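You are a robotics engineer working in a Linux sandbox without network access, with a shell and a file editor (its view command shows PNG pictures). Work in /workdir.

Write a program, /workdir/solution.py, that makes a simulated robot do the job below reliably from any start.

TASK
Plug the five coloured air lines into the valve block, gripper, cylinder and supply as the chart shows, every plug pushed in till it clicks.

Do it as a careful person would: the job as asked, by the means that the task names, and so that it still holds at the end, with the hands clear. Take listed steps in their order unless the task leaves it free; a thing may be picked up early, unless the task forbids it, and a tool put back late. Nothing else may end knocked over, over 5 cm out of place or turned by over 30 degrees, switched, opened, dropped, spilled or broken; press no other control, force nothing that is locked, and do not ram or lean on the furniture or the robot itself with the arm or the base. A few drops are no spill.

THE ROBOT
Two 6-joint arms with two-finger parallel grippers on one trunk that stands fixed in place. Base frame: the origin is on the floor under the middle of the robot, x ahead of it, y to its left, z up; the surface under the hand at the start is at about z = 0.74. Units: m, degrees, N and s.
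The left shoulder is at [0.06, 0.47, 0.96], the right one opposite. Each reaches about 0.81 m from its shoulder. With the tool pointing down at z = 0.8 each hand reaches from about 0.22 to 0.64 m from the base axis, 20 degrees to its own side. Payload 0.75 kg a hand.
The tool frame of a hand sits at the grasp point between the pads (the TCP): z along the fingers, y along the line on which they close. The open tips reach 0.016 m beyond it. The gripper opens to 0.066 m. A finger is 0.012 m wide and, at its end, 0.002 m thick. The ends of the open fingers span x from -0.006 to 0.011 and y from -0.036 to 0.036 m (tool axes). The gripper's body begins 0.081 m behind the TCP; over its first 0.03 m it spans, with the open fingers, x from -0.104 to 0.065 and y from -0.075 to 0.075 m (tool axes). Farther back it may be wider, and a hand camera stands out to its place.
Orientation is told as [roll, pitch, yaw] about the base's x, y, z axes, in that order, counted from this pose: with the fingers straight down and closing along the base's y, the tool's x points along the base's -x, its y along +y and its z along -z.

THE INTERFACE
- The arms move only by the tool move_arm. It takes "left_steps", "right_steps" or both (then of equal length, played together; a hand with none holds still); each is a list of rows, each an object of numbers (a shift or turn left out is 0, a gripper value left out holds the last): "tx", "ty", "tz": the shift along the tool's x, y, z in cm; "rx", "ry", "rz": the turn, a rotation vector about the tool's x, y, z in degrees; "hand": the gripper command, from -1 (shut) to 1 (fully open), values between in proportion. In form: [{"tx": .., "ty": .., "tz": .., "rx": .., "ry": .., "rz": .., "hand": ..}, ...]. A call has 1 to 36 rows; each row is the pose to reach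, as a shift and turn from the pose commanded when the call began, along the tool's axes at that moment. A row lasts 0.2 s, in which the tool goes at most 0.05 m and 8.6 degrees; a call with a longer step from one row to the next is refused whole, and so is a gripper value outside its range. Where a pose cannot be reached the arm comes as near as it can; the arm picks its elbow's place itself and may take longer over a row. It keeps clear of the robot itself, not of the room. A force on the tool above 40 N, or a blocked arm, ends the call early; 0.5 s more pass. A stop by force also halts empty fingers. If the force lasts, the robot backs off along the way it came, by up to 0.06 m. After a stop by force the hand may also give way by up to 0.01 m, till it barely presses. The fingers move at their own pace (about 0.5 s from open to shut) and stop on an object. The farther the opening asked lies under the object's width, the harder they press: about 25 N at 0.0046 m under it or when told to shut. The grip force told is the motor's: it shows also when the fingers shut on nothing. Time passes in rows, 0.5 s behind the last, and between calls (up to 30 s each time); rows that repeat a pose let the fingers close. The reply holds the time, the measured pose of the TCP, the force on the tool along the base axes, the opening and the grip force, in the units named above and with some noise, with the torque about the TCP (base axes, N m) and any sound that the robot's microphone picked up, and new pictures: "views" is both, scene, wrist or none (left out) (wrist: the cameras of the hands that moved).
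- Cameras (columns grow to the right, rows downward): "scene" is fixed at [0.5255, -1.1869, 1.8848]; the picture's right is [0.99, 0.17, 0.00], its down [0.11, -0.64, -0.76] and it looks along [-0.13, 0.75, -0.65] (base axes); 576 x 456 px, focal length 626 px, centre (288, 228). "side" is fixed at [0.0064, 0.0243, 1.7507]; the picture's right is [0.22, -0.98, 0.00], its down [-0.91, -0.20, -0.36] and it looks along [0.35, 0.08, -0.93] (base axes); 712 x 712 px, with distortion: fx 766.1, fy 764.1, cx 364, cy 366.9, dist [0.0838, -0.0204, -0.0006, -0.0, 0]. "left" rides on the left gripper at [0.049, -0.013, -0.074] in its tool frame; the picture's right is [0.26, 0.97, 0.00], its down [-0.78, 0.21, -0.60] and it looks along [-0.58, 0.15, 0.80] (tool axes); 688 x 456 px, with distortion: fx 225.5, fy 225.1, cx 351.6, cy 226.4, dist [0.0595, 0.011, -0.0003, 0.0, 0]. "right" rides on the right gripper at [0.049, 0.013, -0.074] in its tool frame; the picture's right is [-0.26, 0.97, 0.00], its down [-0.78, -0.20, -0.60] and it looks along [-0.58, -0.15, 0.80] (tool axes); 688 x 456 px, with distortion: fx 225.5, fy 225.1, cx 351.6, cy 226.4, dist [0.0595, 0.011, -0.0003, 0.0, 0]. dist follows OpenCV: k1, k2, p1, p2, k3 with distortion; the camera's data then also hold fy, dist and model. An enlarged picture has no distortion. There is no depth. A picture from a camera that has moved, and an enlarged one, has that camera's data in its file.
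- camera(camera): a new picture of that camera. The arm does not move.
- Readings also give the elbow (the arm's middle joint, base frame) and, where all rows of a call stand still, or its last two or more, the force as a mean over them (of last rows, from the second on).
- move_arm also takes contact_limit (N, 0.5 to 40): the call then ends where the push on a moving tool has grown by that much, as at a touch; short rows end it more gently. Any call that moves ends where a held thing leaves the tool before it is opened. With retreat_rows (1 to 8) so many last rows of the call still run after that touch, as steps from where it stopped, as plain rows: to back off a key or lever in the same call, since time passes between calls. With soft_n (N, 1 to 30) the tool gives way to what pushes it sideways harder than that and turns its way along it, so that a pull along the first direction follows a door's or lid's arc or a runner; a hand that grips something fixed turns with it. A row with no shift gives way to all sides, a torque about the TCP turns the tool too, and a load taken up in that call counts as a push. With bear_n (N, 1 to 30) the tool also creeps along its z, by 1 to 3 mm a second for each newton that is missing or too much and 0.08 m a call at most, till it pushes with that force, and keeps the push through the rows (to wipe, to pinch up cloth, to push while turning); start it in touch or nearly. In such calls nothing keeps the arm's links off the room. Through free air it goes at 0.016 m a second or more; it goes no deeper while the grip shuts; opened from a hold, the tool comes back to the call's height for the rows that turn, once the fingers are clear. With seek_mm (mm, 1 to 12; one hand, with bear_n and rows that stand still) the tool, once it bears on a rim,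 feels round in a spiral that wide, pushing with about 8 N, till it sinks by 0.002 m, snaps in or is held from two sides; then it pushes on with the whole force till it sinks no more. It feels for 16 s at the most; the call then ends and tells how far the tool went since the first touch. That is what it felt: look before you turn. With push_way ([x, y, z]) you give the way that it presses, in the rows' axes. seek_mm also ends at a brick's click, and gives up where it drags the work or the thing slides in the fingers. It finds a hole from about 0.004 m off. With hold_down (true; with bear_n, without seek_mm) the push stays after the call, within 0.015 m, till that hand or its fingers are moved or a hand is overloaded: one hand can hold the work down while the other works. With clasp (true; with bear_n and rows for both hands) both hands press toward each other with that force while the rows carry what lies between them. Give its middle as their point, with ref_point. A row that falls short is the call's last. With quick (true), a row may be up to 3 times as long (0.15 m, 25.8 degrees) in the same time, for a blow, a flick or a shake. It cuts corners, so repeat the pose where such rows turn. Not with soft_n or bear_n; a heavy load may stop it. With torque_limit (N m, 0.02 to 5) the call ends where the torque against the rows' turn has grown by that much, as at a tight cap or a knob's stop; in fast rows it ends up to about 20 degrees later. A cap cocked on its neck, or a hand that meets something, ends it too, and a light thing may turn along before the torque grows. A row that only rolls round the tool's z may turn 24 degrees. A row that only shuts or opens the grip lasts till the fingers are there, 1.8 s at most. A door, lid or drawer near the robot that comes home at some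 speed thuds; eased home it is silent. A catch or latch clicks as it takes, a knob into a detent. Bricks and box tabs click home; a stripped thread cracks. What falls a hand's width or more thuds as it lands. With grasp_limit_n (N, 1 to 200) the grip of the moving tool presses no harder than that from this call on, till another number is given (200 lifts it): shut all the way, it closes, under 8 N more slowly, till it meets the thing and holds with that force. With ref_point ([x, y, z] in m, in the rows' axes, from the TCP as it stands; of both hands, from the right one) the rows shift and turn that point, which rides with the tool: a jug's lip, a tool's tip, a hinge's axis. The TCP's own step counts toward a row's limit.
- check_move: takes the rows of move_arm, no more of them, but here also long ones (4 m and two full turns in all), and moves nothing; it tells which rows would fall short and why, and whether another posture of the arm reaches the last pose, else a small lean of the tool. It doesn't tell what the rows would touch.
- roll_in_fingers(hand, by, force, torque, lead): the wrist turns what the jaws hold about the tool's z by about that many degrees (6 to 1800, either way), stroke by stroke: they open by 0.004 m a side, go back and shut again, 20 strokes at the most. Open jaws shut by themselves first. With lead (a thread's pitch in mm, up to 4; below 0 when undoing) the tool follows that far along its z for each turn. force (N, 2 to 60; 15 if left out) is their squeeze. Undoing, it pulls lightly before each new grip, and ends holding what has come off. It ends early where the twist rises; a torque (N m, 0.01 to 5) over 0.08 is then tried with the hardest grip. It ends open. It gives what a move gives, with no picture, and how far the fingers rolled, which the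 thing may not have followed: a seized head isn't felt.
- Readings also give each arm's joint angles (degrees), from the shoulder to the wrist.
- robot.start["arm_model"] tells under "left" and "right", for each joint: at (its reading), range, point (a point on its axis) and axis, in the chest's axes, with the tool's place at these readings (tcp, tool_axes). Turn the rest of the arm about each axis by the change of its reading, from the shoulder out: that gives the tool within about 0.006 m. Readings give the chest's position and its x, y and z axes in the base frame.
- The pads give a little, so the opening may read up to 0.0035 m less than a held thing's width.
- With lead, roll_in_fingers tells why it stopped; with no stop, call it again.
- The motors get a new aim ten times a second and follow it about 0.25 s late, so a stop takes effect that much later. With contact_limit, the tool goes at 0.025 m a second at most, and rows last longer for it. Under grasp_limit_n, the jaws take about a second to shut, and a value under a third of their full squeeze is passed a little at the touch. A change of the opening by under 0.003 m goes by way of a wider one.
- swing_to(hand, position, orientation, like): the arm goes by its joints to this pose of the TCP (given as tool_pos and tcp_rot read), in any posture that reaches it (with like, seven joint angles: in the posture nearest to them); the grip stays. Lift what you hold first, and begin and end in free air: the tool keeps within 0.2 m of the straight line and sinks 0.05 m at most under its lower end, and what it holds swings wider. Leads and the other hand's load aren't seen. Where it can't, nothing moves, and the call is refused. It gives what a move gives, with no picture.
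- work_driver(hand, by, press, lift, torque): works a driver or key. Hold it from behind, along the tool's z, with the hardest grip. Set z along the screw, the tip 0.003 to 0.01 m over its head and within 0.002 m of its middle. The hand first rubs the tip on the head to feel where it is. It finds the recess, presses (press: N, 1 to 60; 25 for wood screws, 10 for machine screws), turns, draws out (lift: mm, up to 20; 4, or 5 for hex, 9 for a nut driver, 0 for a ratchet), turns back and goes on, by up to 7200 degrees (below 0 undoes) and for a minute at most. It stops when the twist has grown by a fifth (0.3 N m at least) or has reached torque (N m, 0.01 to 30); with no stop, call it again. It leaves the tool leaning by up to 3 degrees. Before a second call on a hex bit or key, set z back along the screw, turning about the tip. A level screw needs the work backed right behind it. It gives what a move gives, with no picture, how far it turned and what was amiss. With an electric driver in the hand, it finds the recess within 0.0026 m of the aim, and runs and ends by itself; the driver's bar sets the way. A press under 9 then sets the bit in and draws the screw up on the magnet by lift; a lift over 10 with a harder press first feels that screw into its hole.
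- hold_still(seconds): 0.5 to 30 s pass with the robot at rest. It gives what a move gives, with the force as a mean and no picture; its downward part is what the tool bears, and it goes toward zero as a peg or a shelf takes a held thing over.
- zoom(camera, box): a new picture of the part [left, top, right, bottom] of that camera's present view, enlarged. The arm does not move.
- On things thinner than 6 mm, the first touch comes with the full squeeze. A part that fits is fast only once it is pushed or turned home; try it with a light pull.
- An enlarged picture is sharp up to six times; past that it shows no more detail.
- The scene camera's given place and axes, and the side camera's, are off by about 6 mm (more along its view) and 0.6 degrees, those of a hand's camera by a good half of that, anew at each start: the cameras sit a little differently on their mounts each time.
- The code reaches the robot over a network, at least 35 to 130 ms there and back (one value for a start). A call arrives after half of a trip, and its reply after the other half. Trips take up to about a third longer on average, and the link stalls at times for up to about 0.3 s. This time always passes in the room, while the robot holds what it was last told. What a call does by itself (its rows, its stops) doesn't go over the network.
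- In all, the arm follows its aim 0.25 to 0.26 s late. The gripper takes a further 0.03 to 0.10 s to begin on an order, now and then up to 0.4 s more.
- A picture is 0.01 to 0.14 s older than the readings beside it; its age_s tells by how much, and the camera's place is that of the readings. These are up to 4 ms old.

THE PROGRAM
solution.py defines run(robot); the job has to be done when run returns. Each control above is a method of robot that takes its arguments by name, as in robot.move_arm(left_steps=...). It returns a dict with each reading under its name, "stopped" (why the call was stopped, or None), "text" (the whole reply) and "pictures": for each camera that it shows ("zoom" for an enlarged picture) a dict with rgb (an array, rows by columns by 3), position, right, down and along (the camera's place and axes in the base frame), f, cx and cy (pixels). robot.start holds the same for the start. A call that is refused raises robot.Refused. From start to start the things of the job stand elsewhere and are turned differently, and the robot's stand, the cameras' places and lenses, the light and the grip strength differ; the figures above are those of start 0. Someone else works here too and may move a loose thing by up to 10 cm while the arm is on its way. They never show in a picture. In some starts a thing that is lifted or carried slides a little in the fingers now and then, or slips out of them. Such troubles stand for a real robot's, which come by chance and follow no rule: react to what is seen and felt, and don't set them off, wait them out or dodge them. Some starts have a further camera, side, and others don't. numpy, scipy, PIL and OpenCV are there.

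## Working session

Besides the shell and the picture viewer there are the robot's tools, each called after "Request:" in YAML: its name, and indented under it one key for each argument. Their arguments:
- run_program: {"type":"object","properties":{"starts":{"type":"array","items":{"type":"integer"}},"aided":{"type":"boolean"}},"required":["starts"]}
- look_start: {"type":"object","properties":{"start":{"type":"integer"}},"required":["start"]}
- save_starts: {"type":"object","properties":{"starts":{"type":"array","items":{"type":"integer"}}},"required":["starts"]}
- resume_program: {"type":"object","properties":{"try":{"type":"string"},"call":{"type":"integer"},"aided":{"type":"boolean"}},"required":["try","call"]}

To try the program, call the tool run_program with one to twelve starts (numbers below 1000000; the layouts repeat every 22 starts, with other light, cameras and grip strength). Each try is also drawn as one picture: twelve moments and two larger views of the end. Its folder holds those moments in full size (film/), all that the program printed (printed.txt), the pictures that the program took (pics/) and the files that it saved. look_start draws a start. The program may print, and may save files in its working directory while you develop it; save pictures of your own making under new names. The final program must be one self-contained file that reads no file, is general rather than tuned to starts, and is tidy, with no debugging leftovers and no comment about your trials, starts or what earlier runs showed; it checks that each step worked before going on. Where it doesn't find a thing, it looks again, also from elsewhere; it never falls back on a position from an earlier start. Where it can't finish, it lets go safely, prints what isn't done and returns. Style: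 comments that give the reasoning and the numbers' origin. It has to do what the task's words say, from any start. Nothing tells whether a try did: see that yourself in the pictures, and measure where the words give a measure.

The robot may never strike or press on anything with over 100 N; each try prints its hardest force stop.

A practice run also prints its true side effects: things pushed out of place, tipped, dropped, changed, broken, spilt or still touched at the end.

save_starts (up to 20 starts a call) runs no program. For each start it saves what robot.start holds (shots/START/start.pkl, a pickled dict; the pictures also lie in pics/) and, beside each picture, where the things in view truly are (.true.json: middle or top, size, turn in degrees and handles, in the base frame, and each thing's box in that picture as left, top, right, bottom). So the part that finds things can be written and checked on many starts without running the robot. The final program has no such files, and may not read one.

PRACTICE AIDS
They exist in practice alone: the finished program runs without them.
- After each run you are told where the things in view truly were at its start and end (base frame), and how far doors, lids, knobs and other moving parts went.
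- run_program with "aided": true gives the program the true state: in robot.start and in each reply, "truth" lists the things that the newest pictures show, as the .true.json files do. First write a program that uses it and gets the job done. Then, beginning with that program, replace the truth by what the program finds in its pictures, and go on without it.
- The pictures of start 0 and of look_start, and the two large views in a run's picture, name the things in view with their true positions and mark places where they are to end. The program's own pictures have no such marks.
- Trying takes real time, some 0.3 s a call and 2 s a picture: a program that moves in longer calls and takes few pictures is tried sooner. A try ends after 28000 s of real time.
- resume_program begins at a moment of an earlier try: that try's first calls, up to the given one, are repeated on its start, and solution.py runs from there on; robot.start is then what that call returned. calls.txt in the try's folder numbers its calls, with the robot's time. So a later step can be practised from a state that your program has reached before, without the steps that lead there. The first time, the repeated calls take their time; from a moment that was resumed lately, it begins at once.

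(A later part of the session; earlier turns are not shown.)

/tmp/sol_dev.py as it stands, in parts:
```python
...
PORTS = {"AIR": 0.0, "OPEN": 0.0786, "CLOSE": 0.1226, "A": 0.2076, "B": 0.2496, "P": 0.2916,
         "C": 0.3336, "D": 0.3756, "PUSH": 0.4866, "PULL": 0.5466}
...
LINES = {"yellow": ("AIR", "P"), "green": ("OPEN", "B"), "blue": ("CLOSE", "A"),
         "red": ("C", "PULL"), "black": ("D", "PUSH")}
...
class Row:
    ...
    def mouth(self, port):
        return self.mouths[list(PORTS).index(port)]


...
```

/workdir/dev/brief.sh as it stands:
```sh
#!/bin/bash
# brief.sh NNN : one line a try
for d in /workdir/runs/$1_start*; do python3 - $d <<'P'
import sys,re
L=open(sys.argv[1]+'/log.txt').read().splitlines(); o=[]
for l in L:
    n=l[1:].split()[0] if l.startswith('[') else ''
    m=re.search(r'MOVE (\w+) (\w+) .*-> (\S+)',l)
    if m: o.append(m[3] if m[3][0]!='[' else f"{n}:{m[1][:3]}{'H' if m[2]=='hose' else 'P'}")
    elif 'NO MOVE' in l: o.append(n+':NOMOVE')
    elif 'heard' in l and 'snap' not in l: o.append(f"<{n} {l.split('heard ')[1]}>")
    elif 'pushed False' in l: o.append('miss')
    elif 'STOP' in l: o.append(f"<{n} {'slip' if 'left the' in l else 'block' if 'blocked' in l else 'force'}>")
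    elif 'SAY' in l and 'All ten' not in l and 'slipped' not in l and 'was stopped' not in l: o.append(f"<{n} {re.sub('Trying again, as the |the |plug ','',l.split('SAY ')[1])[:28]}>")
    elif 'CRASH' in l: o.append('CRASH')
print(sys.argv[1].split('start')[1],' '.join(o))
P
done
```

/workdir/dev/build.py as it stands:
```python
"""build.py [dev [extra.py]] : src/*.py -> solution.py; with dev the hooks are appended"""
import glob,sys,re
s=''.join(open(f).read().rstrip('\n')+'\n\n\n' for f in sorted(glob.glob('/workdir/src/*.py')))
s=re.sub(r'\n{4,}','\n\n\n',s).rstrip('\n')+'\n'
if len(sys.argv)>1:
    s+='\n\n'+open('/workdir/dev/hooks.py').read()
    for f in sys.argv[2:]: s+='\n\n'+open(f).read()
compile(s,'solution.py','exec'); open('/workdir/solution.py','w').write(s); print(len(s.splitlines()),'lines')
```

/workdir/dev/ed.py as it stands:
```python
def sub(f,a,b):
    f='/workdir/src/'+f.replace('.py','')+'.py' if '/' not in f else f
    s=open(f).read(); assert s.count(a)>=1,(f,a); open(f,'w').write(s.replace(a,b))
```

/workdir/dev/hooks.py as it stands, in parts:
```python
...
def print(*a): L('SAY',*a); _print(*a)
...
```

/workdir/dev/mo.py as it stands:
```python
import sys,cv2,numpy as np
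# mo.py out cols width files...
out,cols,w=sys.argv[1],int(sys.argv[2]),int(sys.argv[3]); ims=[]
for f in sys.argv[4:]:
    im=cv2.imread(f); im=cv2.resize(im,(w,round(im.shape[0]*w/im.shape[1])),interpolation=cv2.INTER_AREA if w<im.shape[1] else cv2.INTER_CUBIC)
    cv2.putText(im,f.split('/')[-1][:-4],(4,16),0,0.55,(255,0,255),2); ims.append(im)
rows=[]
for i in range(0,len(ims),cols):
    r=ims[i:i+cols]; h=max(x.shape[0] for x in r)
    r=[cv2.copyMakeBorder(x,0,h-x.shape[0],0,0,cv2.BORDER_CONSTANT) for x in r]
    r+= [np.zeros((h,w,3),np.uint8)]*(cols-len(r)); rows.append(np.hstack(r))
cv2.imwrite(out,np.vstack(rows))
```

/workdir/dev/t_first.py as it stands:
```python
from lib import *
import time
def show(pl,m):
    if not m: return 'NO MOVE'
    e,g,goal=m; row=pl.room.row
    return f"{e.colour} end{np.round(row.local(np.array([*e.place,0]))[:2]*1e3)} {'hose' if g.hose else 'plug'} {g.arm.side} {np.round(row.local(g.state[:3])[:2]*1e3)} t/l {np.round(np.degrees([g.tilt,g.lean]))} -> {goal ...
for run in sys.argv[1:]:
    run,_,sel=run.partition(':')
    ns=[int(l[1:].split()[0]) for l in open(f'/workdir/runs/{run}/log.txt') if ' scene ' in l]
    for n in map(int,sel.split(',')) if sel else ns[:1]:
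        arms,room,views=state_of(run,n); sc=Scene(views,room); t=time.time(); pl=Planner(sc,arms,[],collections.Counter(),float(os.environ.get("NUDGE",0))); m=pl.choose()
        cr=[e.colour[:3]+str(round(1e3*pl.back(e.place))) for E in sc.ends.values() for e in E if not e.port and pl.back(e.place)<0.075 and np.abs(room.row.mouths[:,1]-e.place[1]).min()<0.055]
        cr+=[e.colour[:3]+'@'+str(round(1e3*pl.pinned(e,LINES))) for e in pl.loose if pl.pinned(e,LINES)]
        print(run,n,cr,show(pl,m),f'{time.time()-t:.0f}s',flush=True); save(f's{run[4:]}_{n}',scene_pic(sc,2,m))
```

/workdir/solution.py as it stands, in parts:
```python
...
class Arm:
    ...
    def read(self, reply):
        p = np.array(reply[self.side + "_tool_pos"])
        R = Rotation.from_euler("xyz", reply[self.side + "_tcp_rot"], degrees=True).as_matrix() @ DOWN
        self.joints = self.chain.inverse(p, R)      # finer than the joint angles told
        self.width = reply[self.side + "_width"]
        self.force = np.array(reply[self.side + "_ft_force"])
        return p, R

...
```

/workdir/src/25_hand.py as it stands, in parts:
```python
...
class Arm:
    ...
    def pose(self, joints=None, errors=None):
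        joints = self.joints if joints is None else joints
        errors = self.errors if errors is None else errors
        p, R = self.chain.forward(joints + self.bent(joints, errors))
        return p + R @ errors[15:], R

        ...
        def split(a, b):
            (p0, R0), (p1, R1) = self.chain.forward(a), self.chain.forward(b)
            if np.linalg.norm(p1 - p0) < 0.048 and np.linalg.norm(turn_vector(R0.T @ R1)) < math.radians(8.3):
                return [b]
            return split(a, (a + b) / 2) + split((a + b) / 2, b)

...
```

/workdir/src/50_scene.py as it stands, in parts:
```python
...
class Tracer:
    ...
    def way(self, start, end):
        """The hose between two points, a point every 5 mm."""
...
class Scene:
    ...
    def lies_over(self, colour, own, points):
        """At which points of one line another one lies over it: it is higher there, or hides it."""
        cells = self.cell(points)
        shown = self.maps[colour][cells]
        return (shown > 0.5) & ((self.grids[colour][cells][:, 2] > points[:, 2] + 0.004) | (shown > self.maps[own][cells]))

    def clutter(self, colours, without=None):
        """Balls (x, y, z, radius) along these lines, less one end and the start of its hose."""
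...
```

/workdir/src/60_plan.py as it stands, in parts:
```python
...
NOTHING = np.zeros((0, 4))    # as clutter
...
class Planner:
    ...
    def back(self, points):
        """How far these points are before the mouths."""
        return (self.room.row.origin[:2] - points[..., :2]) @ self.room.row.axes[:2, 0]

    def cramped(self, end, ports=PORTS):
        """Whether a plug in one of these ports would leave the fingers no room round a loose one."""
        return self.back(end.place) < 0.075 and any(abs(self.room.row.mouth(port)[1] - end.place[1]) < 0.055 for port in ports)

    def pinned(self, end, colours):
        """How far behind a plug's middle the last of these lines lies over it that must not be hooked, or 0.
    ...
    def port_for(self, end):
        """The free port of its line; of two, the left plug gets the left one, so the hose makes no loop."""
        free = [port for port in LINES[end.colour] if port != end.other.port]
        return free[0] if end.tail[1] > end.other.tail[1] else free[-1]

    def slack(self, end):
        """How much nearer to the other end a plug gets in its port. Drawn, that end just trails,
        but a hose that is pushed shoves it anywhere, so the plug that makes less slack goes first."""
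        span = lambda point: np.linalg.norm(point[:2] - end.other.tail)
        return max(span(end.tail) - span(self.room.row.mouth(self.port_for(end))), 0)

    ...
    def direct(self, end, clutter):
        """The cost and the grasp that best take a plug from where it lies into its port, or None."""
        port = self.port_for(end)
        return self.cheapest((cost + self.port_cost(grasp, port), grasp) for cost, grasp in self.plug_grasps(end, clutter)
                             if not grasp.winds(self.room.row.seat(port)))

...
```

```bash
cd /workdir/dev; cat > /tmp/e2.py <<'E'
import sys; sys.path.insert(0,'/workdir/dev')
from ed import sub
sub('60_plan','''SEATED = -0.0135    # a seated plug's middle, from the mouth: its nipple is 9 mm deep
''','')
sub('05_job','''TABLE = 0.740
''','''RIGHT_LINES = ("red", "black")    # their ports make up the right half of the row
TABLE = 0.740
''')
sub('05_job','''LYING_Z = TABLE + 0.007     # a plug is 14 mm across its flats
''','''LYING_Z = TABLE + 0.007     # a plug is 14 mm across its flats
SEATED = -0.0135            # a seated plug's middle, from the mouth: its nipple is 9 mm deep
''')
sub('35_calibrate','''        return self.mouths[list(PORTS).index(port)]
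''','''        return self.mouths[list(PORTS).index(port)]

    def seat(self, port):
        """The state of a plug that is home in a port."""
        return np.array([*self.mouth(port) + SEATED * self.axes[:, 0], self.yaw, 0, 0])
''')
sub('60_plan','hold.pose(row.mouth(port) + SEATED * row.axes[:, 0], row.yaw, lean)','hold.pose(row.seat(port)[:3], row.yaw, lean)')
sub('70_work','''    row, options, room = room.row, [], copy.copy(room)
    room.seated = room.seated - {port}    # that plug itself is no obstacle
    state = np.array([*row.mouth(port) + SEATED * row.axes[:, 0], row.yaw, 0, 0])
''','''    state, options, room = room.row.seat(port), [], copy.copy(room)
    room.seated = room.seated - {port}    # that plug itself is no obstacle
''')
sub('60_plan','''            ways = sorted(((self.direct(end, self.scene.clutter(LINES, end)), end) for end in ends),
                          key=lambda way: way[0][0] + 10 * self.slack(way[1]) - 3 * self.cramped(way[1]) if way[0] else math.inf)
            cost = sum(way[0] if way and not self.pinned(end, LINES) else 8 if self.direct(end, NOTHING) else 2 for way, end in ways)
            cost += 30 * min(self.back(end.tail) for end in ends) - 35 * (len(ends) == 1)
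            cost += 18 * (PORTS[LINES[colour][0]] > PORTS["P"])
''','''            ways = sorted(((self.direct(end, self.scene.clutter(LINES, end)), end) for end in ends), key=lambda pair: self.rank(*pair))
            cost = sum(8 if self.waits(way, end) else way[0] if way else 2 for way, end in ways)
            cost += 30 * min(self.back(end.tail) for end in ends) - 35 * (len(ends) == 1) + 18 * (colour in RIGHT_LINES)
''')
sub('60_plan','''cost + 4 * sum(colour == failed for failed, _ in self.failures), ways''','''cost + 4 * sum(colour == failed for failed, _ in self.failures) ** 2, ways''')
sub('60_plan','''    def first_shift(self''','''    def rank(self, way, end):
        """Which end of a line goes first: the lower. One that must be drawn out from under a loop
        goes last, as the other end is then held and can't be shoved off the table."""
        if not way:
            return math.inf
        return way[0] + 10 * self.slack(end) - 3 * self.cramped(end) + 20 * bool(self.pinned(end, self.fast))

    def waits(self, way, end):
        """Whether a plug would be better off once other loose lines are out of its way."""
        return self.pinned(end, set(LINES).difference(self.fast)) or not way and self.direct(end, self.scene.clutter(self.fast))

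    def first_shift(self''')
sub('60_plan','''        Within 60 mm it would ride up on the fingers; a loop far from both ports would be drawn taut."""
''','''        Within 60 mm it would ride up on the fingers. A finished loop of the row's other half
        would be drawn across, and taut, if the plug were carried over it."""
''')
sub('60_plan','np.arange(0.001, 0.2, 0.002)','np.arange(0.001, 0.3, 0.002)')
sub('60_plan','''        far = sum(np.linalg.norm(track - self.room.row.mouth(port), axis=1) for port in LINES[end.colour]) > 0.63
        hooked = [self.scene.lies_over(colour, end.colour, track) & ((behind < 0.06) | far & (colour in self.fast))
                  for colour in colours if colour != end.colour]
''','''        aside = np.abs(track[:, 1] - self.room.row.mouth(self.port_for(end))[1])
        across = [colour for colour in self.fast if (colour in RIGHT_LINES) != (end.colour in RIGHT_LINES)]
        hooked = [self.scene.lies_over(colour, end.colour, track) & ((behind < 0.06) | (aside < aside[0]) & (colour in across))
                  for colour in colours if colour != end.colour]
''')
E
python3 /tmp/e2.py; cat > /tmp/sel.py <<'E'
import glob,re,os
out=[]
for d in sorted(glob.glob('/workdir/runs/030_start*')+glob.glob('/workdir/runs/029_start*')):
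    ns=[]
    for l in open(d+'/log.txt'):
        if ' scene ' in l and 'yel:SS' in l and 'gre:SS' in l and 'blu:SS' in l and 'bla:SS' not in l:
            k=re.search(r'bla:(..)',l)[1]
            if k not in [x[1] for x in ns]: ns.append((int(l[1:].split()[0]),k))
    if ns: out.append(os.path.basename(d)+':'+','.join(str(n) for n,_ in ns[:2]))
print(' '.join(out[0::2])); print(' '.join(out[1::2]))
E
python3 /tmp/sel.py > /tmp/sel.txt; (timeout 560 python3 t_first.py $(sed -n 1p /tmp/sel.txt) > /tmp/u1.txt 2>&1 & timeout 560 python3 t_first.py $(sed -n 2p /tmp/sel.txt) > /tmp/u2.txt 2>&1; wait); sort /tmp/u1.txt /tmp/u2.txt | sed -E 's/ +/ /g; s/_start//; s/t\/l \[[^]]*\]//; s/\. / /g; s/\.\]/]/g' | cut -c1-140
```

```text
02945 269 ['bla@165'] black end[ -30 -608] plug right [ -30 -608]  -> PUSH 1s
02945 300 ['bla@149'] black end[ -92 -124] hose right [-150 -294]  -> [-210 -485] 2s
02948 275 ['bla60', 'bla@167'] black end[ -60 -578] plug right [ -60 -578]  -> PUSH 1s
02948 305 ['bla@153'] black end[-170 -117] hose right [-145 -292]  -> [-120 -485] 1s
02951 425 ['bla@165', 'red@221'] black end[ -40 -602] plug right [ -40 -602]  -> PUSH 1s
02951 453 ['bla@125', 'red@223'] black end[-133 -146] hose right [-122 -306]  -> [-105 -485] 1s
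02952 301 ['bla34', 'bla@165'] black end[ -34 -572] plug right [ -34 -572]  -> PUSH 1s
02952 331 ['bla@147'] black end[-152 -113] hose right [-167 -277]  -> [-180 -470] 1s
02954 289 ['bla@115', 'red@63'] black end[ -15 -641] plug right [ -15 -641]  -> PUSH 1s
02954 318 ['bla@127', 'red@63'] black end[ -76 -147] hose right [-144 -292]  -> [-210 -455] 1s
02955 276 ['bla24', 'bla@213'] black end[ -24 -420] plug right [ -24 -420]  -> PUSH 1s
02955 310 ['bla@225'] black end[-140 -73] hose right [-114 -323]  -> [ -90 -590] 1s
02956 408 ['bla10'] black end[ -10 -449] plug right [ -10 -449]  -> PUSH 0s
02956 481 ['bla2'] NO MOVE 0s
02957 306 ['bla69', 'bla@81'] black end[ -69 -402] plug right [ -69 -402]  -> PUSH 1s
02957 398 ['bla@97'] black end[-169 -120] hose right [-183 -276]  -> [-210 -470] 1s
02959 304 ['bla@115'] black end[-105 -587] plug right [-105 -587]  -> PUSH 1s
02959 337 ['bla@109'] black end[-155 -133] hose left [-164 -265]  -> [-210 -410] 1s
02961 285 ['bla39', 'bla@221'] black end[ -39 -514] plug right [ -39 -514]  -> PUSH 1s
02961 314 ['bla@205'] black end[-133 -82] hose right [ -95 -305]  -> [ -75 -575] 1s
02962 317 ['bla48', 'bla@271'] black end[ -48 -456] plug right [ -48 -456]  -> PUSH 1s
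02962 408 ['bla@197'] black end[-141 -67] hose right [-115 -361]  -> [ -90 -530] 1s
02963 275 ['bla@123'] black end[ -8 -619] plug right [ -8 -619]  -> PUSH 1s
02963 323 [] black end[ -8 -630] plug right [ -8 -630]  -> PUSH 1s
03046 229 ['bla@179', 'red@109'] black end[-104 -556] plug right [-104 -556]  -> PUSH 1s
03046 257 ['bla@165', 'red@113'] black end[-182 -91] hose right [-153 -295]  -> [-105 -515] 2s
03047 373 ['bla@85'] black end[-153 -566] plug right [-153 -566]  -> PUSH 1s
03047 853 ['bla@99'] black end[-115 -257] hose right [ -69 -351]  -> [ -75 -515] 0s
03049 246 ['bla@149'] red end[-243 -552] plug right [-243 -552]  -> PULL 1s
03049 340 ['bla@145'] black end[-149 -82] hose right [-142 -275]  -> [-240 -470] 1s
03050 298 [] black end[ -87 -615] plug right [ -87 -615]  -> PUSH 1s
03050 326 ['bla@91'] black end[-198 -139] hose right [-201 -273]  -> [-210 -425] 1s
03058 253 ['bla@89'] black end[-182 -622] plug right [-182 -622]  -> PUSH 1s
03058 345 ['bla@89'] black end[-125 -133] hose right [-156 -250]  -> [-210 -380] 1s
03064 246 ['bla@185'] black end[-122 -552] plug right [-122 -552]  -> PUSH 1s
03064 371 ['bla@157'] black end[-131 -102] hose right [-132 -293]  -> [-240 -470] 1s
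03066 315 ['bla@143'] black end[ -79 -613] plug right [ -79 -613]  -> PUSH 1s
03066 343 ['bla@147'] black end[ -89 -116] hose left [-141 -288]  -> [-225 -455] 1s
03073 264 ['bla42', 'bla@243', 'red@19'] black end[ -42 -513] plug right [ -42 -513]  -> PUSH 1s
03073 294 ['bla@175', 'red@17'] black end[-119 -79] hose right [-131 -301]  -> [-135 -530] 2s
03075 389 ['bla@61'] black end[-160 -488] plug right [-160 -488]  -> PUSH 1s
03075 507 ['bla@47'] black end[-130 -163] hose left [-179 -289]  -> [-210 -440] 1s
03078 271 ['bla@159'] black end[ -51 -603] plug right [ -51 -603]  -> PUSH 1s
03078 409 ['bla@179'] black end[-171 -107] hose right [-120 -280]  -> [-240 -470] 1s
03082 389 ['bla62', 'bla@299'] black end[ -62 -434] plug right [ -62 -434]  -> PUSH 1s
03082 483 ['bla@269'] black end[-101 -133] hose right [ -89 -304]  -> [ -75 -590] 1s
```

```bash
cd /workdir; python3 dev/build.py dev; mkdir -p bak/010; cp src/*.py bak/010/; python3 -c "import ast;ast.parse(open('solution.py').read())"
```

```text
1784 lines
```

Request:
run_program:
  starts: [87,69,80,86,100,79,81,83,84,85,67,95]
  aided: true

```text
start 87: the program ran to its end; ended at 744 s after 524 calls; force stops 0; side effects: none; picture: runs/031_start87/film.png
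truly, at the start (base frame, m): red air line middle [0.289, -0.088, 0.743]; red hose plug middle [0.252, 0.146, 0.747], turned 4.0 degrees; red hose plug middle [0.321, -0.324, 0.747], turned 2.0 degrees; blue air line middle [0.327, 0.019, 0.743]; blue hose plug middle [0.348, 0.254, 0.747], turned -16.0 degrees; blue hose plug middle [0.324, -0.218, 0.747], turned -5.0 degrees; yellow air line middle [0.467, -0.017, 0.744]; yellow hose plug middle [0.481, 0.219, 0.747], turned -14.0 degrees; yellow hose plug middle [0.437, -0.252, 0.747], turned -22.0 degrees; black air line middle [0.366, 0.036, 0.743]; black hose plug middle [0.366, 0.273, 0.747], turned -8.0 degrees; black hose plug middle [0.366, -0.201, 0.747], turned -8.0 degrees; green air line middle [0.442, -0.075, 0.743]; green hose plug middle [0.409, 0.159, 0.747], turned -7.0 degrees; green hose plug middle [0.481, -0.308, 0.747], turned -5.0 degrees; air line chart middle [0.699, -0.016, 0.873], turned -93.0 degrees
truly, at the end (base frame, m): red air line middle [0.374, -0.148, 0.761]; red hose plug middle [0.489, -0.042, 0.78], turned -148.0 degrees; red hose plug middle [0.489, -0.255, 0.78], turned 151.0 degrees; blue air line middle [0.367, 0.122, 0.759]; blue hose plug middle [0.489, 0.168, 0.779], turned 31.0 degrees; blue hose plug middle [0.489, 0.084, 0.779], turned -112.0 degrees; yellow air line middle [0.387, 0.144, 0.762]; yellow hose plug middle [0.488, 0.29, 0.78], turned -91.0 degrees; yellow hose plug middle [0.489, 0.0, 0.78], turned -87.0 degrees; black air line middle [0.372, -0.161, 0.757]; black hose plug middle [0.489, -0.084, 0.78], turned -41.0 degrees; black hose plug middle [0.489, -0.195, 0.78], turned 137.0 degrees; green air line middle [0.374, 0.103, 0.758]; green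 hose plug middle [0.489, 0.212, 0.779], turned -87.0 degrees; green hose plug middle [0.489, 0.041, 0.78], turned -87.0 degrees; model forearm middle [0.442, -0.594, 0.922], turned to 120.0 degrees (shut 0.0, open 120.0)
truly, parts that move: model forearm turns from 0 (shut) to 120 (open) degrees: 120 at the start, 120 to 120 on the way, 120 at the end
Trying again, as the fingers did not close on the blue plug alone.
All ten plugs have clicked in and are seen to be home.

start 69: the program ran to its end; ended at 630 s after 461 calls; force stops 0; side effects: none; picture: runs/031_start69/film.png
truly, at the start (base frame, m): red air line middle [0.278, -0.1, 0.743]; red hose plug middle [0.279, 0.137, 0.747], turned -9.0 degrees; red hose plug middle [0.277, -0.337, 0.747], turned -9.0 degrees; blue air line middle [0.339, -0.076, 0.743]; blue hose plug middle [0.339, 0.162, 0.747], turned -8.0 degrees; blue hose plug middle [0.338, -0.313, 0.747], turned -8.0 degrees; yellow air line middle [0.45, 0.044, 0.744]; yellow hose plug middle [0.406, 0.277, 0.747], turned 0.0 degrees; yellow hose plug middle [0.509, -0.186, 0.747], turned -69.0 degrees; black air line middle [0.445, -0.115, 0.743]; black hose plug middle [0.495, 0.111, 0.747], turned -9.0 degrees; black hose plug middle [0.402, -0.343, 0.747], turned -15.0 degrees; green air line middle [0.487, -0.146, 0.744]; green hose plug middle [0.45, 0.069, 0.747], turned -54.0 degrees; green hose plug middle [0.487, -0.377, 0.747], turned 3.0 degrees; model finger middle [0.405, -0.6, 0.769], turned -90.0 degrees
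truly, at the end (base frame, m): red air line middle [0.423, -0.246, 0.758]; red hose plug middle [0.539, -0.142, 0.78], turned -79.0 degrees; red hose plug middle [0.538, -0.355, 0.78], turned -145.0 degrees; blue air line middle [0.418, 0.027, 0.759]; blue hose plug middle [0.539, 0.068, 0.78], turned -84.0 degrees; blue hose plug middle [0.539, -0.016, 0.78], turned -90.0 degrees; yellow air line middle [0.44, 0.04, 0.757]; yellow hose plug middle [0.539, 0.19, 0.78], turned -21.0 degrees; yellow hose plug middle [0.538, -0.1, 0.78], turned 78.0 degrees; black air line middle [0.431, -0.275, 0.758]; black hose plug middle [0.538, -0.184, 0.781], turned 142.0 degrees; black hose plug middle [0.539, -0.295, 0.78], turned 25.0 degrees; green air line middle [0.425, 0.006, 0.758]; green hose plug middle [0.539, 0.112, 0.78], turned -90.0 degrees; green hose plug middle [0.539, -0.058, 0.78], turned 92.0 degrees; red thumb nut middle [0.322, 0.44, 0.747], turned -90.0 degrees
All ten plugs have clicked in and are seen to be home.

start 80: the program ran to its end; ended at 594 s after 413 calls; force stops 0; side effects: none; picture: runs/031_start80/film.png
truly, at the start (base frame, m): red air line middle [0.249, -0.028, 0.743]; red hose plug middle [0.245, 0.21, 0.747], turned -6.0 degrees; red hose plug middle [0.253, -0.265, 0.747], turned -6.0 degrees; blue air line middle [0.28, 0.078, 0.743]; blue hose plug middle [0.307, 0.314, 0.747], turned -12.0 degrees; blue hose plug middle [0.242, -0.156, 0.747], turned -103.0 degrees; yellow air line middle [0.358, 0.048, 0.744]; yellow hose plug middle [0.366, 0.285, 0.747], turned -11.0 degrees; yellow hose plug middle [0.35, -0.189, 0.747], turned -89.0 degrees; black air line middle [0.353, -0.097, 0.743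]; black hose plug middle [0.386, 0.138, 0.747], turned -15.0 degrees; black hose plug middle [0.321, -0.332, 0.747], turned -14.0 degrees; green air line middle [0.444, 0.124, 0.743]; green hose plug middle [0.422, 0.361, 0.747], turned -3.0 degrees; green hose plug middle [0.466, -0.112, 0.747], turned -3.0 degrees; air line chart middle [0.703, -0.051, 0.873], turned -92.0 degrees
truly, at the end (base frame, m): red air line middle [0.373, -0.147, 0.761]; red hose plug middle [0.489, -0.042, 0.78], turned -58.0 degrees; red hose plug middle [0.488, -0.255, 0.78], turned -82.0 degrees; blue air line middle [0.368, 0.13, 0.758]; blue hose plug middle [0.489, 0.168, 0.78], turned -90.0 degrees; blue hose plug middle [0.489, 0.084, 0.779], turned -172.0 degrees; yellow air line middle [0.39, 0.143, 0.757]; yellow hose plug middle [0.489, 0.29, 0.78], turned -88.0 degrees; yellow hose plug middle [0.489, 0.0, 0.78], turned -94.0 degrees; black air line middle [0.368, -0.149, 0.758]; black hose plug middle [0.489, -0.084, 0.78], turned -53.0 degrees; black hose plug middle [0.489, -0.195, 0.78], turned 134.0 degrees; green air line middle [0.434, 0.108, 0.761]; green hose plug middle [0.489, 0.212, 0.779], turned -89.0 degrees; green hose plug middle [0.489, 0.042, 0.78], turned -88.0 degrees; model forearm middle [0.441, -0.594, 0.922], turned to 120.0 degrees (shut 0.0, open 120.0)
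truly, parts that move: model forearm turns from 0 (shut) to 120 (open) degrees: 120 at the start, 120 to 120 on the way, 120 at the end
All ten plugs have clicked in and are seen to be home.

start 86: the program ran to its end; ended at 614 s after 448 calls; force stops 0; side effects: none; picture: runs/031_start86/film.png
truly, at the start (base frame, m): red air line middle [0.298, -0.076, 0.743]; red hose plug middle [0.28, 0.16, 0.747], turned -4.0 degrees; red hose plug middle [0.317, -0.313, 0.747], turned -4.0 degrees; blue air line middle [0.38, 0.085, 0.743]; blue hose plug middle [0.393, 0.322, 0.747], turned -8.0 degrees; blue hose plug middle [0.367, -0.152, 0.747], turned -7.0 degrees; yellow air line middle [0.359, -0.074, 0.743]; yellow hose plug middle [0.36, 0.164, 0.747], turned -6.0 degrees; yellow hose plug middle [0.362, -0.311, 0.747], turned -5.0 degrees; black air line middle [0.424, -0.023, 0.743]; black hose plug middle [0.422, 0.214, 0.747], turned -7.0 degrees; black hose plug middle [0.427, -0.261, 0.747], turned -7.0 degrees; green air line middle [0.461, 0.101, 0.743]; green hose plug middle [0.451, 0.338, 0.747], turned -5.0 degrees; green hose plug middle [0.473, -0.136, 0.747], turned -5.0 degrees; finger tip middle [0.387, 0.515, 0.749], turned -100.0 degrees
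truly, at the end (base frame, m): red air line middle [0.423, -0.148, 0.76]; red hose plug middle [0.539, -0.042, 0.78], turned 103.0 degrees; red hose plug middle [0.539, -0.255, 0.78], turned 95.0 degrees; blue air line middle [0.417, 0.129, 0.76]; blue hose plug middle [0.539, 0.168, 0.78], turned -34.0 degrees; blue hose plug middle [0.538, 0.084, 0.781], turned -22.0 degrees; yellow air line middle [0.435, 0.145, 0.763]; yellow hose plug middle [0.538, 0.29, 0.78], turned -91.0 degrees; yellow hose plug middle [0.539, 0.001, 0.78], turned -91.0 degrees; black air line middle [0.426, -0.168, 0.757]; black hose plug middle [0.538, -0.084, 0.78], turned 18.0 degrees; black hose plug middle [0.539, -0.195, 0.78], turned 174.0 degrees; green air line middle [0.422, 0.11, 0.756]; green hose plug middle [0.539, 0.212, 0.78], turned 6.0 degrees; green hose plug middle [0.539, 0.041, 0.78], turned -90.0 degrees; model forearm middle [0.491, -0.594, 0.922], turned to 120.0 degrees (shut 0.0, open 120.0)
truly, parts that move: model forearm turns from 0 (shut) to 120 (open) degrees: 120 at the start, 120 to 120 on the way, 120 at the end
All ten plugs have clicked in and are seen to be home.

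start 100: the program ran to its end; ended at 625 s after 460 calls; force stops 0; side effects: none; picture: runs/031_start100/film.png
truly, at the start (base frame, m): red air line middle [0.297, 0.005, 0.743]; red hose plug middle [0.289, 0.242, 0.747], turned -7.0 degrees; red hose plug middle [0.305, -0.232, 0.747], turned -7.0 degrees; blue air line middle [0.358, 0.13, 0.743]; blue hose plug middle [0.372, 0.366, 0.747], turned -12.0 degrees; blue hose plug middle [0.342, -0.107, 0.747], turned -12.0 degrees; yellow air line middle [0.471, 0.181, 0.743]; yellow hose plug middle [0.497, 0.416, 0.747], turned -19.0 degrees; yellow hose plug middle [0.437, -0.053, 0.747], turned -18.0 degrees; black air line middle [0.479, -0.026, 0.744]; black hose plug middle [0.431, 0.202, 0.747], turned -66.0 degrees; black hose plug middle [0.498, -0.261, 0.747], turned 4.0 degrees; green air line middle [0.515, 0.036, 0.744]; green hose plug middle [0.544, 0.272, 0.747], turned 173.0 degrees; green hose plug middle [0.523, -0.199, 0.747], turned 9.0 degrees; finger tip middle [0.387, 0.565, 0.749], turned -100.0 degrees
truly, at the end (base frame, m): red air line middle [0.424, -0.094, 0.76]; red hose plug middle [0.539, 0.009, 0.78], turned -88.0 degrees; red hose plug middle [0.539, -0.205, 0.78], turned 48.0 degrees; blue air line middle [0.418, 0.185, 0.759]; blue hose plug middle [0.538, 0.218, 0.779], turned -14.0 degrees; blue hose plug middle [0.539, 0.134, 0.78], turned 82.0 degrees; yellow air line middle [0.441, 0.187, 0.755]; yellow hose plug middle [0.539, 0.339, 0.779], turned 44.0 degrees; yellow hose plug middle [0.539, 0.05, 0.779], turned 128.0 degrees; black air line middle [0.423, -0.115, 0.758]; black hose plug middle [0.539, -0.034, 0.78], turned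 94.0 degrees; black hose plug middle [0.538, -0.145, 0.78], turned 99.0 degrees; green air line middle [0.421, 0.182, 0.76]; green hose plug middle [0.539, 0.262, 0.78], turned 90.0 degrees; green hose plug middle [0.538, 0.092, 0.78], turned 91.0 degrees; model forearm middle [0.492, -0.544, 0.922], turned to 120.0 degrees (shut 0.0, open 120.0)
truly, parts that move: model forearm turns from 0 (shut) to 120 (open) degrees: 120 at the start, 120 to 120 on the way, 120 at the end
All ten plugs have clicked in and are seen to be home.

start 79: the program ran to its end; ended at 656 s after 474 calls; force stops 0; side effects: none; picture: runs/031_start79/film.png
truly, at the start (base frame, m): red air line middle [0.303, -0.065, 0.743]; red hose plug middle [0.314, 0.172, 0.747], turned -12.0 degrees; red hose plug middle [0.292, -0.302, 0.747], turned -10.0 degrees; blue air line middle [0.352, 0.124, 0.743]; blue hose plug middle [0.414, 0.353, 0.747], turned -23.0 degrees; blue hose plug middle [0.288, -0.105, 0.747], turned -104.0 degrees; yellow air line middle [0.523, -0.052, 0.743]; yellow hose plug middle [0.542, 0.184, 0.747], turned -13.0 degrees; yellow hose plug middle [0.496, -0.287, 0.747], turned -11.0 degrees; black air line middle [0.479, -0.044, 0.744]; black hose plug middle [0.411, 0.183, 0.747], turned 6.0 degrees; black hose plug middle [0.543, -0.272, 0.747], turned -5.0 degrees; green air line middle [0.487, 0.055, 0.744]; green hose plug middle [0.492, 0.292, 0.747], turned -10.0 degrees; green hose plug middle [0.469, -0.182, 0.747], turned -98.0 degrees; finger tip middle [0.387, 0.515, 0.749], turned -100.0 degrees
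truly, at the end (base frame, m): red air line middle [0.424, -0.147, 0.759]; red hose plug middle [0.539, -0.042, 0.78], turned 91.0 degrees; red hose plug middle [0.539, -0.255, 0.78], turned -161.0 degrees; blue air line middle [0.418, 0.125, 0.759]; blue hose plug middle [0.538, 0.168, 0.78], turned -98.0 degrees; blue hose plug middle [0.539, 0.084, 0.78], turned 135.0 degrees; yellow air line middle [0.438, 0.145, 0.758]; yellow hose plug middle [0.539, 0.29, 0.78], turned -40.0 degrees; yellow hose plug middle [0.539, 0.0, 0.78], turned -91.0 degrees; black air line middle [0.42, -0.14, 0.757]; black hose plug middle [0.539, -0.084, 0.78], turned 90.0 degrees; black hose plug middle [0.538, -0.195, 0.78], turned 68.0 degrees; green air line middle [0.431, 0.093, 0.756]; green hose plug middle [0.538, 0.211, 0.78], turned 74.0 degrees; green hose plug middle [0.539, 0.042, 0.78], turned -89.0 degrees; model forearm middle [0.491, -0.594, 0.922], turned to 120.0 degrees (shut 0.0, open 120.0)
truly, parts that move: model forearm turns from 0 (shut) to 120 (open) degrees: 120 at the start, 120 to 120 on the way, 120 at the end
All ten plugs have clicked in and are seen to be home.

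start 81: the program ran to its end; ended at 689 s after 497 calls; force stops 0; side effects: none; picture: runs/031_start81/film.png
truly, at the start (base frame, m): red air line middle [0.296, -0.003, 0.743]; red hose plug middle [0.286, 0.226, 0.747], turned -23.0 degrees; red hose plug middle [0.323, -0.233, 0.747], turned -10.0 degrees; blue air line middle [0.308, 0.149, 0.744]; blue hose plug middle [0.316, 0.386, 0.747], turned -10.0 degrees; blue hose plug middle [0.278, -0.085, 0.747], turned -100.0 degrees; yellow air line middle [0.479, 0.206, 0.744]; yellow hose plug middle [0.417, 0.436, 0.747], turned 12.0 degrees; yellow hose plug middle [0.549, -0.02, 0.747], turned -68.0 degrees; black air line middle [0.443, 0.041, 0.743]; black hose plug middle [0.44, 0.278, 0.747], turned -7.0 degrees; black hose plug middle [0.446, -0.196, 0.747], turned -7.0 degrees; green air line middle [0.533, 0.142, 0.743]; green hose plug middle [0.547, 0.378, 0.747], turned -10.0 degrees; green hose plug middle [0.517, -0.094, 0.747], turned 2.0 degrees
truly, at the end (base frame, m): red air line middle [0.424, -0.045, 0.761]; red hose plug middle [0.538, 0.059, 0.78], turned -102.0 degrees; red hose plug middle [0.539, -0.155, 0.78], turned 148.0 degrees; blue air line middle [0.418, 0.234, 0.759]; blue hose plug middle [0.539, 0.268, 0.779], turned -37.0 degrees; blue hose plug middle [0.539, 0.184, 0.779], turned 160.0 degrees; yellow air line middle [0.44, 0.241, 0.759]; yellow hose plug middle [0.538, 0.39, 0.779], turned 88.0 degrees; yellow hose plug middle [0.539, 0.1, 0.78], turned -159.0 degrees; black air line middle [0.418, -0.043, 0.758]; black hose plug middle [0.539, 0.016, 0.78], turned -91.0 degrees; black hose plug middle [0.539, -0.095, 0.78],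 turned 99.0 degrees; green air line middle [0.42, 0.223, 0.756]; green hose plug middle [0.538, 0.312, 0.779], turned 67.0 degrees; green hose plug middle [0.539, 0.142, 0.779], turned -163.0 degrees; model forearm middle [0.492, -0.494, 0.922], turned to 120.0 degrees (shut 0.0, open 120.0)
truly, parts that move: model forearm turns from 0 (shut) to 120 (open) degrees: 120 at the start, 120 to 120 on the way, 120 at the end
All ten plugs have clicked in and are seen to be home.

start 83: the program ran to its end; ended at 709 s after 513 calls; force stops 0; side effects: none; picture: runs/031_start83/film.png
truly, at the start (base frame, m): red air line middle [0.336, -0.066, 0.743]; red hose plug middle [0.318, 0.171, 0.747], turned -4.0 degrees; red hose plug middle [0.354, -0.302, 0.747], turned -4.0 degrees; blue air line middle [0.438, 0.156, 0.743]; blue hose plug middle [0.382, 0.387, 0.747], turned 12.0 degrees; blue hose plug middle [0.491, -0.075, 0.747], turned 4.0 degrees; yellow air line middle [0.399, 0.043, 0.743]; yellow hose plug middle [0.423, 0.279, 0.747], turned -87.0 degrees; yellow hose plug middle [0.374, -0.193, 0.747], turned -12.0 degrees; black air line middle [0.527, -0.017, 0.744]; black hose plug middle [0.488, 0.21, 0.747], turned -70.0 degrees; black hose plug middle [0.516, -0.251, 0.747], turned -11.0 degrees; green air line middle [0.509, 0.104, 0.743]; green hose plug middle [0.551, 0.336, 0.747], turned -19.0 degrees; green hose plug middle [0.467, -0.129, 0.747], turned -15.0 degrees; model finger middle [0.405, -0.5, 0.769], turned -90.0 degrees
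truly, at the end (base frame, m): red air line middle [0.424, -0.147, 0.759]; red hose plug middle [0.539, -0.042, 0.78], turned 88.0 degrees; red hose plug middle [0.539, -0.255, 0.78], turned 44.0 degrees; blue air line middle [0.448, 0.147, 0.758]; blue hose plug middle [0.538, 0.168, 0.78], turned 74.0 degrees; blue hose plug middle [0.538, 0.084, 0.78], turned -90.0 degrees; yellow air line middle [0.438, 0.143, 0.758]; yellow hose plug middle [0.539, 0.29, 0.78], turned -89.0 degrees; yellow hose plug middle [0.539, 0.0, 0.78], turned -90.0 degrees; black air line middle [0.432, -0.184, 0.76]; black hose plug middle [0.539, -0.084, 0.78], turned -91.0 degrees; black hose plug middle [0.539, -0.195, 0.78], turned -89.0 degrees; green air line middle [0.465, 0.09, 0.754]; green hose plug middle [0.539, 0.212, 0.78], turned 19.0 degrees; green hose plug middle [0.539, 0.041, 0.78], turned -88.0 degrees; model forearm middle [0.491, -0.594, 0.922], turned to 120.0 degrees (shut 0.0, open 120.0)
truly, parts that move: model forearm turns from 0 (shut) to 120 (open) degrees: 120 at the start, 120 to 120 on the way, 120 at the end
Trying again, as the fingers did not close on the green hose alone.
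All ten plugs have clicked in and are seen to be home.

start 84: the program ran to its end; ended at 592 s after 438 calls; force stops 0; side effects: none; picture: runs/031_start84/film.png
truly, at the start (base frame, m): red air line middle [0.321, -0.05, 0.743]; red hose plug middle [0.285, 0.185, 0.747], turned 3.0 degrees; red hose plug middle [0.359, -0.284, 0.747], turned 5.0 degrees; blue air line middle [0.33, 0.039, 0.744]; blue hose plug middle [0.353, 0.275, 0.747], turned -6.0 degrees; blue hose plug middle [0.289, -0.194, 0.747], turned -6.0 degrees; yellow air line middle [0.521, 0.118, 0.744]; yellow hose plug middle [0.559, 0.352, 0.747], turned -14.0 degrees; yellow hose plug middle [0.495, -0.118, 0.752], turned -178.0 degrees; black air line middle [0.462, 0.05, 0.744]; black hose plug middle [0.417, 0.283, 0.747], turned 2.0 degrees; black hose plug middle [0.512, -0.182, 0.747], turned 96.0 degrees; green air line middle [0.498, -0.036, 0.743]; green hose plug middle [0.544, 0.195, 0.747], turned -15.0 degrees; green hose plug middle [0.449, -0.268, 0.747], turned -16.0 degrees
truly, at the end (base frame, m): red air line middle [0.424, -0.146, 0.758]; red hose plug middle [0.538, -0.042, 0.78], turned 90.0 degrees; red hose plug middle [0.539, -0.255, 0.78], turned 64.0 degrees; blue air line middle [0.418, 0.123, 0.76]; blue hose plug middle [0.539, 0.168, 0.78], turned 83.0 degrees; blue hose plug middle [0.539, 0.084, 0.78], turned 87.0 degrees; yellow air line middle [0.439, 0.151, 0.758]; yellow hose plug middle [0.539, 0.29, 0.78], turned -101.0 degrees; yellow hose plug middle [0.539, 0.0, 0.78], turned -89.0 degrees; black air line middle [0.442, -0.186, 0.757]; black hose plug middle [0.539, -0.084, 0.78], turned 90.0 degrees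; black hose plug middle [0.539, -0.195, 0.78], turned 91.0 degrees; green air line middle [0.437, 0.091, 0.756]; green hose plug middle [0.539, 0.211, 0.78], turned 92.0 degrees; green hose plug middle [0.539, 0.042, 0.78], turned 92.0 degrees; model forearm middle [0.491, -0.594, 0.922], turned to 120.0 degrees (shut 0.0, open 120.0)
truly, parts that move: model forearm turns from 0 (shut) to 120 (open) degrees: 120 at the start, 120 to 120 on the way, 120 at the end
All ten plugs have clicked in and are seen to be home.

start 85: the program ran to its end; ended at 718 s after 516 calls; force stops 0; side effects: none; picture: runs/031_start85/film.png
truly, at the start (base frame, m): red air line middle [0.344, -0.035, 0.743]; red hose plug middle [0.363, 0.202, 0.747], turned -13.0 degrees; red hose plug middle [0.325, -0.271, 0.747], turned -13.0 degrees; blue air line middle [0.483, 0.219, 0.744]; blue hose plug middle [0.434, 0.451, 0.747], turned 5.0 degrees; blue hose plug middle [0.543, -0.011, 0.747], turned -61.0 degrees; yellow air line middle [0.504, 0.012, 0.743]; yellow hose plug middle [0.503, 0.248, 0.747], turned -80.0 degrees; yellow hose plug middle [0.491, -0.224, 0.747], turned 9.0 degrees; black air line middle [0.475, -0.062, 0.745]; black hose plug middle [0.433, 0.171, 0.747], turned -170.0 degrees; black hose plug middle [0.547, -0.286, 0.747], turned 22.0 degrees; green air line middle [0.511, 0.216, 0.743]; green hose plug middle [0.572, 0.445, 0.747], turned -18.0 degrees; green hose plug middle [0.45, -0.014, 0.747], turned -28.0 degrees; model finger middle [0.405, -0.45, 0.769], turned -90.0 degrees
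truly, at the end (base frame, m): red air line middle [0.423, -0.095, 0.76]; red hose plug middle [0.538, 0.008, 0.78], turned -94.0 degrees; red hose plug middle [0.539, -0.205, 0.78], turned 107.0 degrees; blue air line middle [0.42, 0.181, 0.759]; blue hose plug middle [0.538, 0.218, 0.78], turned 100.0 degrees; blue hose plug middle [0.539, 0.134, 0.78], turned -88.0 degrees; yellow air line middle [0.453, 0.175, 0.754]; yellow hose plug middle [0.539, 0.34, 0.78], turned 82.0 degrees; yellow hose plug middle [0.539, 0.05, 0.78], turned 88.0 degrees; black air line middle [0.435, -0.131, 0.763]; black hose plug middle [0.538, -0.034, 0.78], turned 92.0 degrees; black hose plug middle [0.539, -0.145, 0.78], turned -21.0 degrees; green air line middle [0.437, 0.206, 0.754]; green hose plug middle [0.539, 0.263, 0.78], turned -90.0 degrees; green hose plug middle [0.539, 0.092, 0.78], turned 70.0 degrees; model forearm middle [0.492, -0.544, 0.922], turned to 120.0 degrees (shut 0.0, open 120.0)
truly, parts that move: model forearm turns from 0 (shut) to 120 (open) degrees: 120 at the start, 120 to 120 on the way, 120 at the end
All ten plugs have clicked in and are seen to be home.

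start 67: the program ran to its end; ended at 688 s after 468 calls; force stops 1, the hardest at 40 N; side effects: none; picture: runs/031_start67/film.png
truly, at the start (base frame, m): red air line middle [0.251, -0.168, 0.743]; red hose plug middle [0.267, 0.069, 0.747], turned -13.0 degrees; red hose plug middle [0.235, -0.404, 0.747], turned -12.0 degrees; blue air line middle [0.435, 0.01, 0.743]; blue hose plug middle [0.387, 0.242, 0.747], turned 4.0 degrees; blue hose plug middle [0.495, -0.219, 0.747], turned -67.0 degrees; yellow air line middle [0.333, -0.172, 0.743]; yellow hose plug middle [0.341, 0.065, 0.747], turned -11.0 degrees; yellow hose plug middle [0.324, -0.409, 0.747], turned -10.0 degrees; black air line middle [0.475, -0.183, 0.743]; black hose plug middle [0.479, 0.054, 0.747], turned -9.0 degrees; black hose plug middle [0.472, -0.42, 0.747], turned -6.0 degrees; green air line middle [0.383, -0.085, 0.743]; green hose plug middle [0.382, 0.152, 0.747], turned -8.0 degrees; green hose plug middle [0.385, -0.322, 0.747], turned -7.0 degrees; model forearm middle [0.441, -0.694, 0.922], turned to 120.0 degrees (shut 0.0, open 120.0)
truly, at the end (base frame, m): red air line middle [0.374, -0.246, 0.758]; red hose plug middle [0.489, -0.142, 0.78], turned -55.0 degrees; red hose plug middle [0.489, -0.355, 0.78], turned -89.0 degrees; blue air line middle [0.406, -0.012, 0.761]; blue hose plug middle [0.489, 0.068, 0.78], turned 65.0 degrees; blue hose plug middle [0.489, -0.016, 0.78], turned -89.0 degrees; yellow air line middle [0.396, 0.033, 0.761]; yellow hose plug middle [0.489, 0.19, 0.78], turned 70.0 degrees; yellow hose plug middle [0.489, -0.1, 0.78], turned 115.0 degrees; black air line middle [0.39, -0.287, 0.759];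 black hose plug middle [0.489, -0.184, 0.78], turned -33.0 degrees; black hose plug middle [0.489, -0.295, 0.78], turned 90.0 degrees; green air line middle [0.38, -0.007, 0.756]; green hose plug middle [0.489, 0.112, 0.78], turned -34.0 degrees; green hose plug middle [0.489, -0.058, 0.78], turned 123.0 degrees; red thumb nut middle [0.272, 0.44, 0.747], turned -90.0 degrees
truly, parts that move: model forearm turns from 0 (shut) to 120 (open) degrees: 120 at the start, 120 to 120 on the way, 120 at the end
Trying again, as the fingers did not close on the black hose alone.
All ten plugs have clicked in and are seen to be home.

start 95: the program ran to its end; ended at 626 s after 455 calls; force stops 0; side effects: none; picture: runs/031_start95/film.png
truly, at the start (base frame, m): red air line middle [0.279, -0.186, 0.744]; red hose plug middle [0.318, 0.047, 0.747], turned -18.0 degrees; red hose plug middle [0.248, -0.421, 0.747], turned -12.0 degrees; blue air line middle [0.281, -0.12, 0.743]; blue hose plug middle [0.29, 0.11, 0.747], turned -25.0 degrees; blue hose plug middle [0.298, -0.354, 0.747], turned -10.0 degrees; yellow air line middle [0.325, -0.018, 0.743]; yellow hose plug middle [0.334, 0.219, 0.747], turned -11.0 degrees; yellow hose plug middle [0.315, -0.255, 0.747], turned -10.0 degrees; black air line middle [0.463, -0.096, 0.743]; black hose plug middle [0.466, 0.141, 0.747], turned -5.0 degrees; black hose plug middle [0.459, -0.334, 0.747], turned -5.0 degrees; green air line middle [0.413, 0.038, 0.743]; green hose plug middle [0.399, 0.275, 0.747], turned 2.0 degrees; green hose plug middle [0.391, -0.196, 0.747], turned -19.0 degrees; model finger middle [0.399, -0.6, 0.769], turned -90.0 degrees
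truly, at the end (base frame, m): red air line middle [0.374, -0.248, 0.757]; red hose plug middle [0.489, -0.142, 0.779], turned 15.0 degrees; red hose plug middle [0.489, -0.355, 0.779], turned -170.0 degrees; blue air line middle [0.371, 0.005, 0.757]; blue hose plug middle [0.488, 0.068, 0.779], turned 26.0 degrees; blue hose plug middle [0.489, -0.017, 0.779], turned -104.0 degrees; yellow air line middle [0.389, 0.044, 0.758]; yellow hose plug middle [0.489, 0.19, 0.779], turned 25.0 degrees; yellow hose plug middle [0.489, -0.1, 0.78], turned 145.0 degrees; black air line middle [0.387, -0.281, 0.757]; black hose plug middle [0.488, -0.184, 0.78], turned -34.0 degrees; black hose plug middle [0.489, -0.295, 0.78], turned -86.0 degrees; green air line middle [0.414, -0.008, 0.759]; green hose plug middle [0.489, 0.112, 0.78], turned -89.0 degrees; green hose plug middle [0.489, -0.059, 0.78], turned -91.0 degrees; red thumb nut middle [0.272, 0.44, 0.747], turned -90.0 degrees
truly, parts that move: model forearm turns from 0 (shut) to 120 (open) degrees: 120 at the start, 120 to 120 on the way, 120 at the end
All ten plugs have clicked in and are seen to be home.
```

```bash
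cd /workdir/dev; ./brief.sh 031; fs=""; for d in ../runs/031_start*; do f=$(ls $d/dbg/*scene.jpg | tail -1); cp $f /tmp/$(basename $d | sed 's/.*start//').jpg; fs="$fs /tmp/$(basename $d | sed 's/.*start//').jpg"; done; python3 mo.py ../v/a.png 3 600 $fs
```

```text
100 44:greH 70:greP AIR P OPEN B CLOSE A PUSH 311:blaH D PULL C
67 OPEN B P AIR 163:bluP 183:blaP CLOSE A PUSH 305:blaH <313 force> <314 fingers did not close on bla> 326:blaH D PULL C
69 44:blaP P AIR B 161:greH OPEN CLOSE A PUSH 318:blaH D PULL C
79 44:blaH 71:yelP OPEN B AIR P CLOSE A miss PUSH 318:blaH D PULL C
80 B OPEN AIR P CLOSE 193:bluP A PUSH 272:blaH D PULL C
81 44:yelH 70:greP 92:greH 118:greP OPEN B AIR P CLOSE A PUSH 356:blaH D PULL C
83 44:greH <54 fingers did not close on gre> 66:greH OPEN B 156:bluH A CLOSE P 274:yelH AIR PUSH 357:blaH D PULL C
84 P AIR OPEN 135:greP B CLOSE A PUSH 295:blaH D PULL C
85 44:yelP AIR P 125:bluH B OPEN 220:blaH 247:bluH A CLOSE PUSH 368:blaH D PULL C
86 OPEN B <97 block> P AIR CLOSE 209:bluP A PUSH 289:blaH D PULL C
87 52:yelP P 106:yelH AIR 162:greP OPEN B CLOSE <253 fingers did not close on blu> CLOSE miss 301:bluP A PUSH 381:blaH D PULL C
95 44:blaP B OPEN CLOSE A AIR P PUSH 282:blaH D PULL 369:redH C
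```

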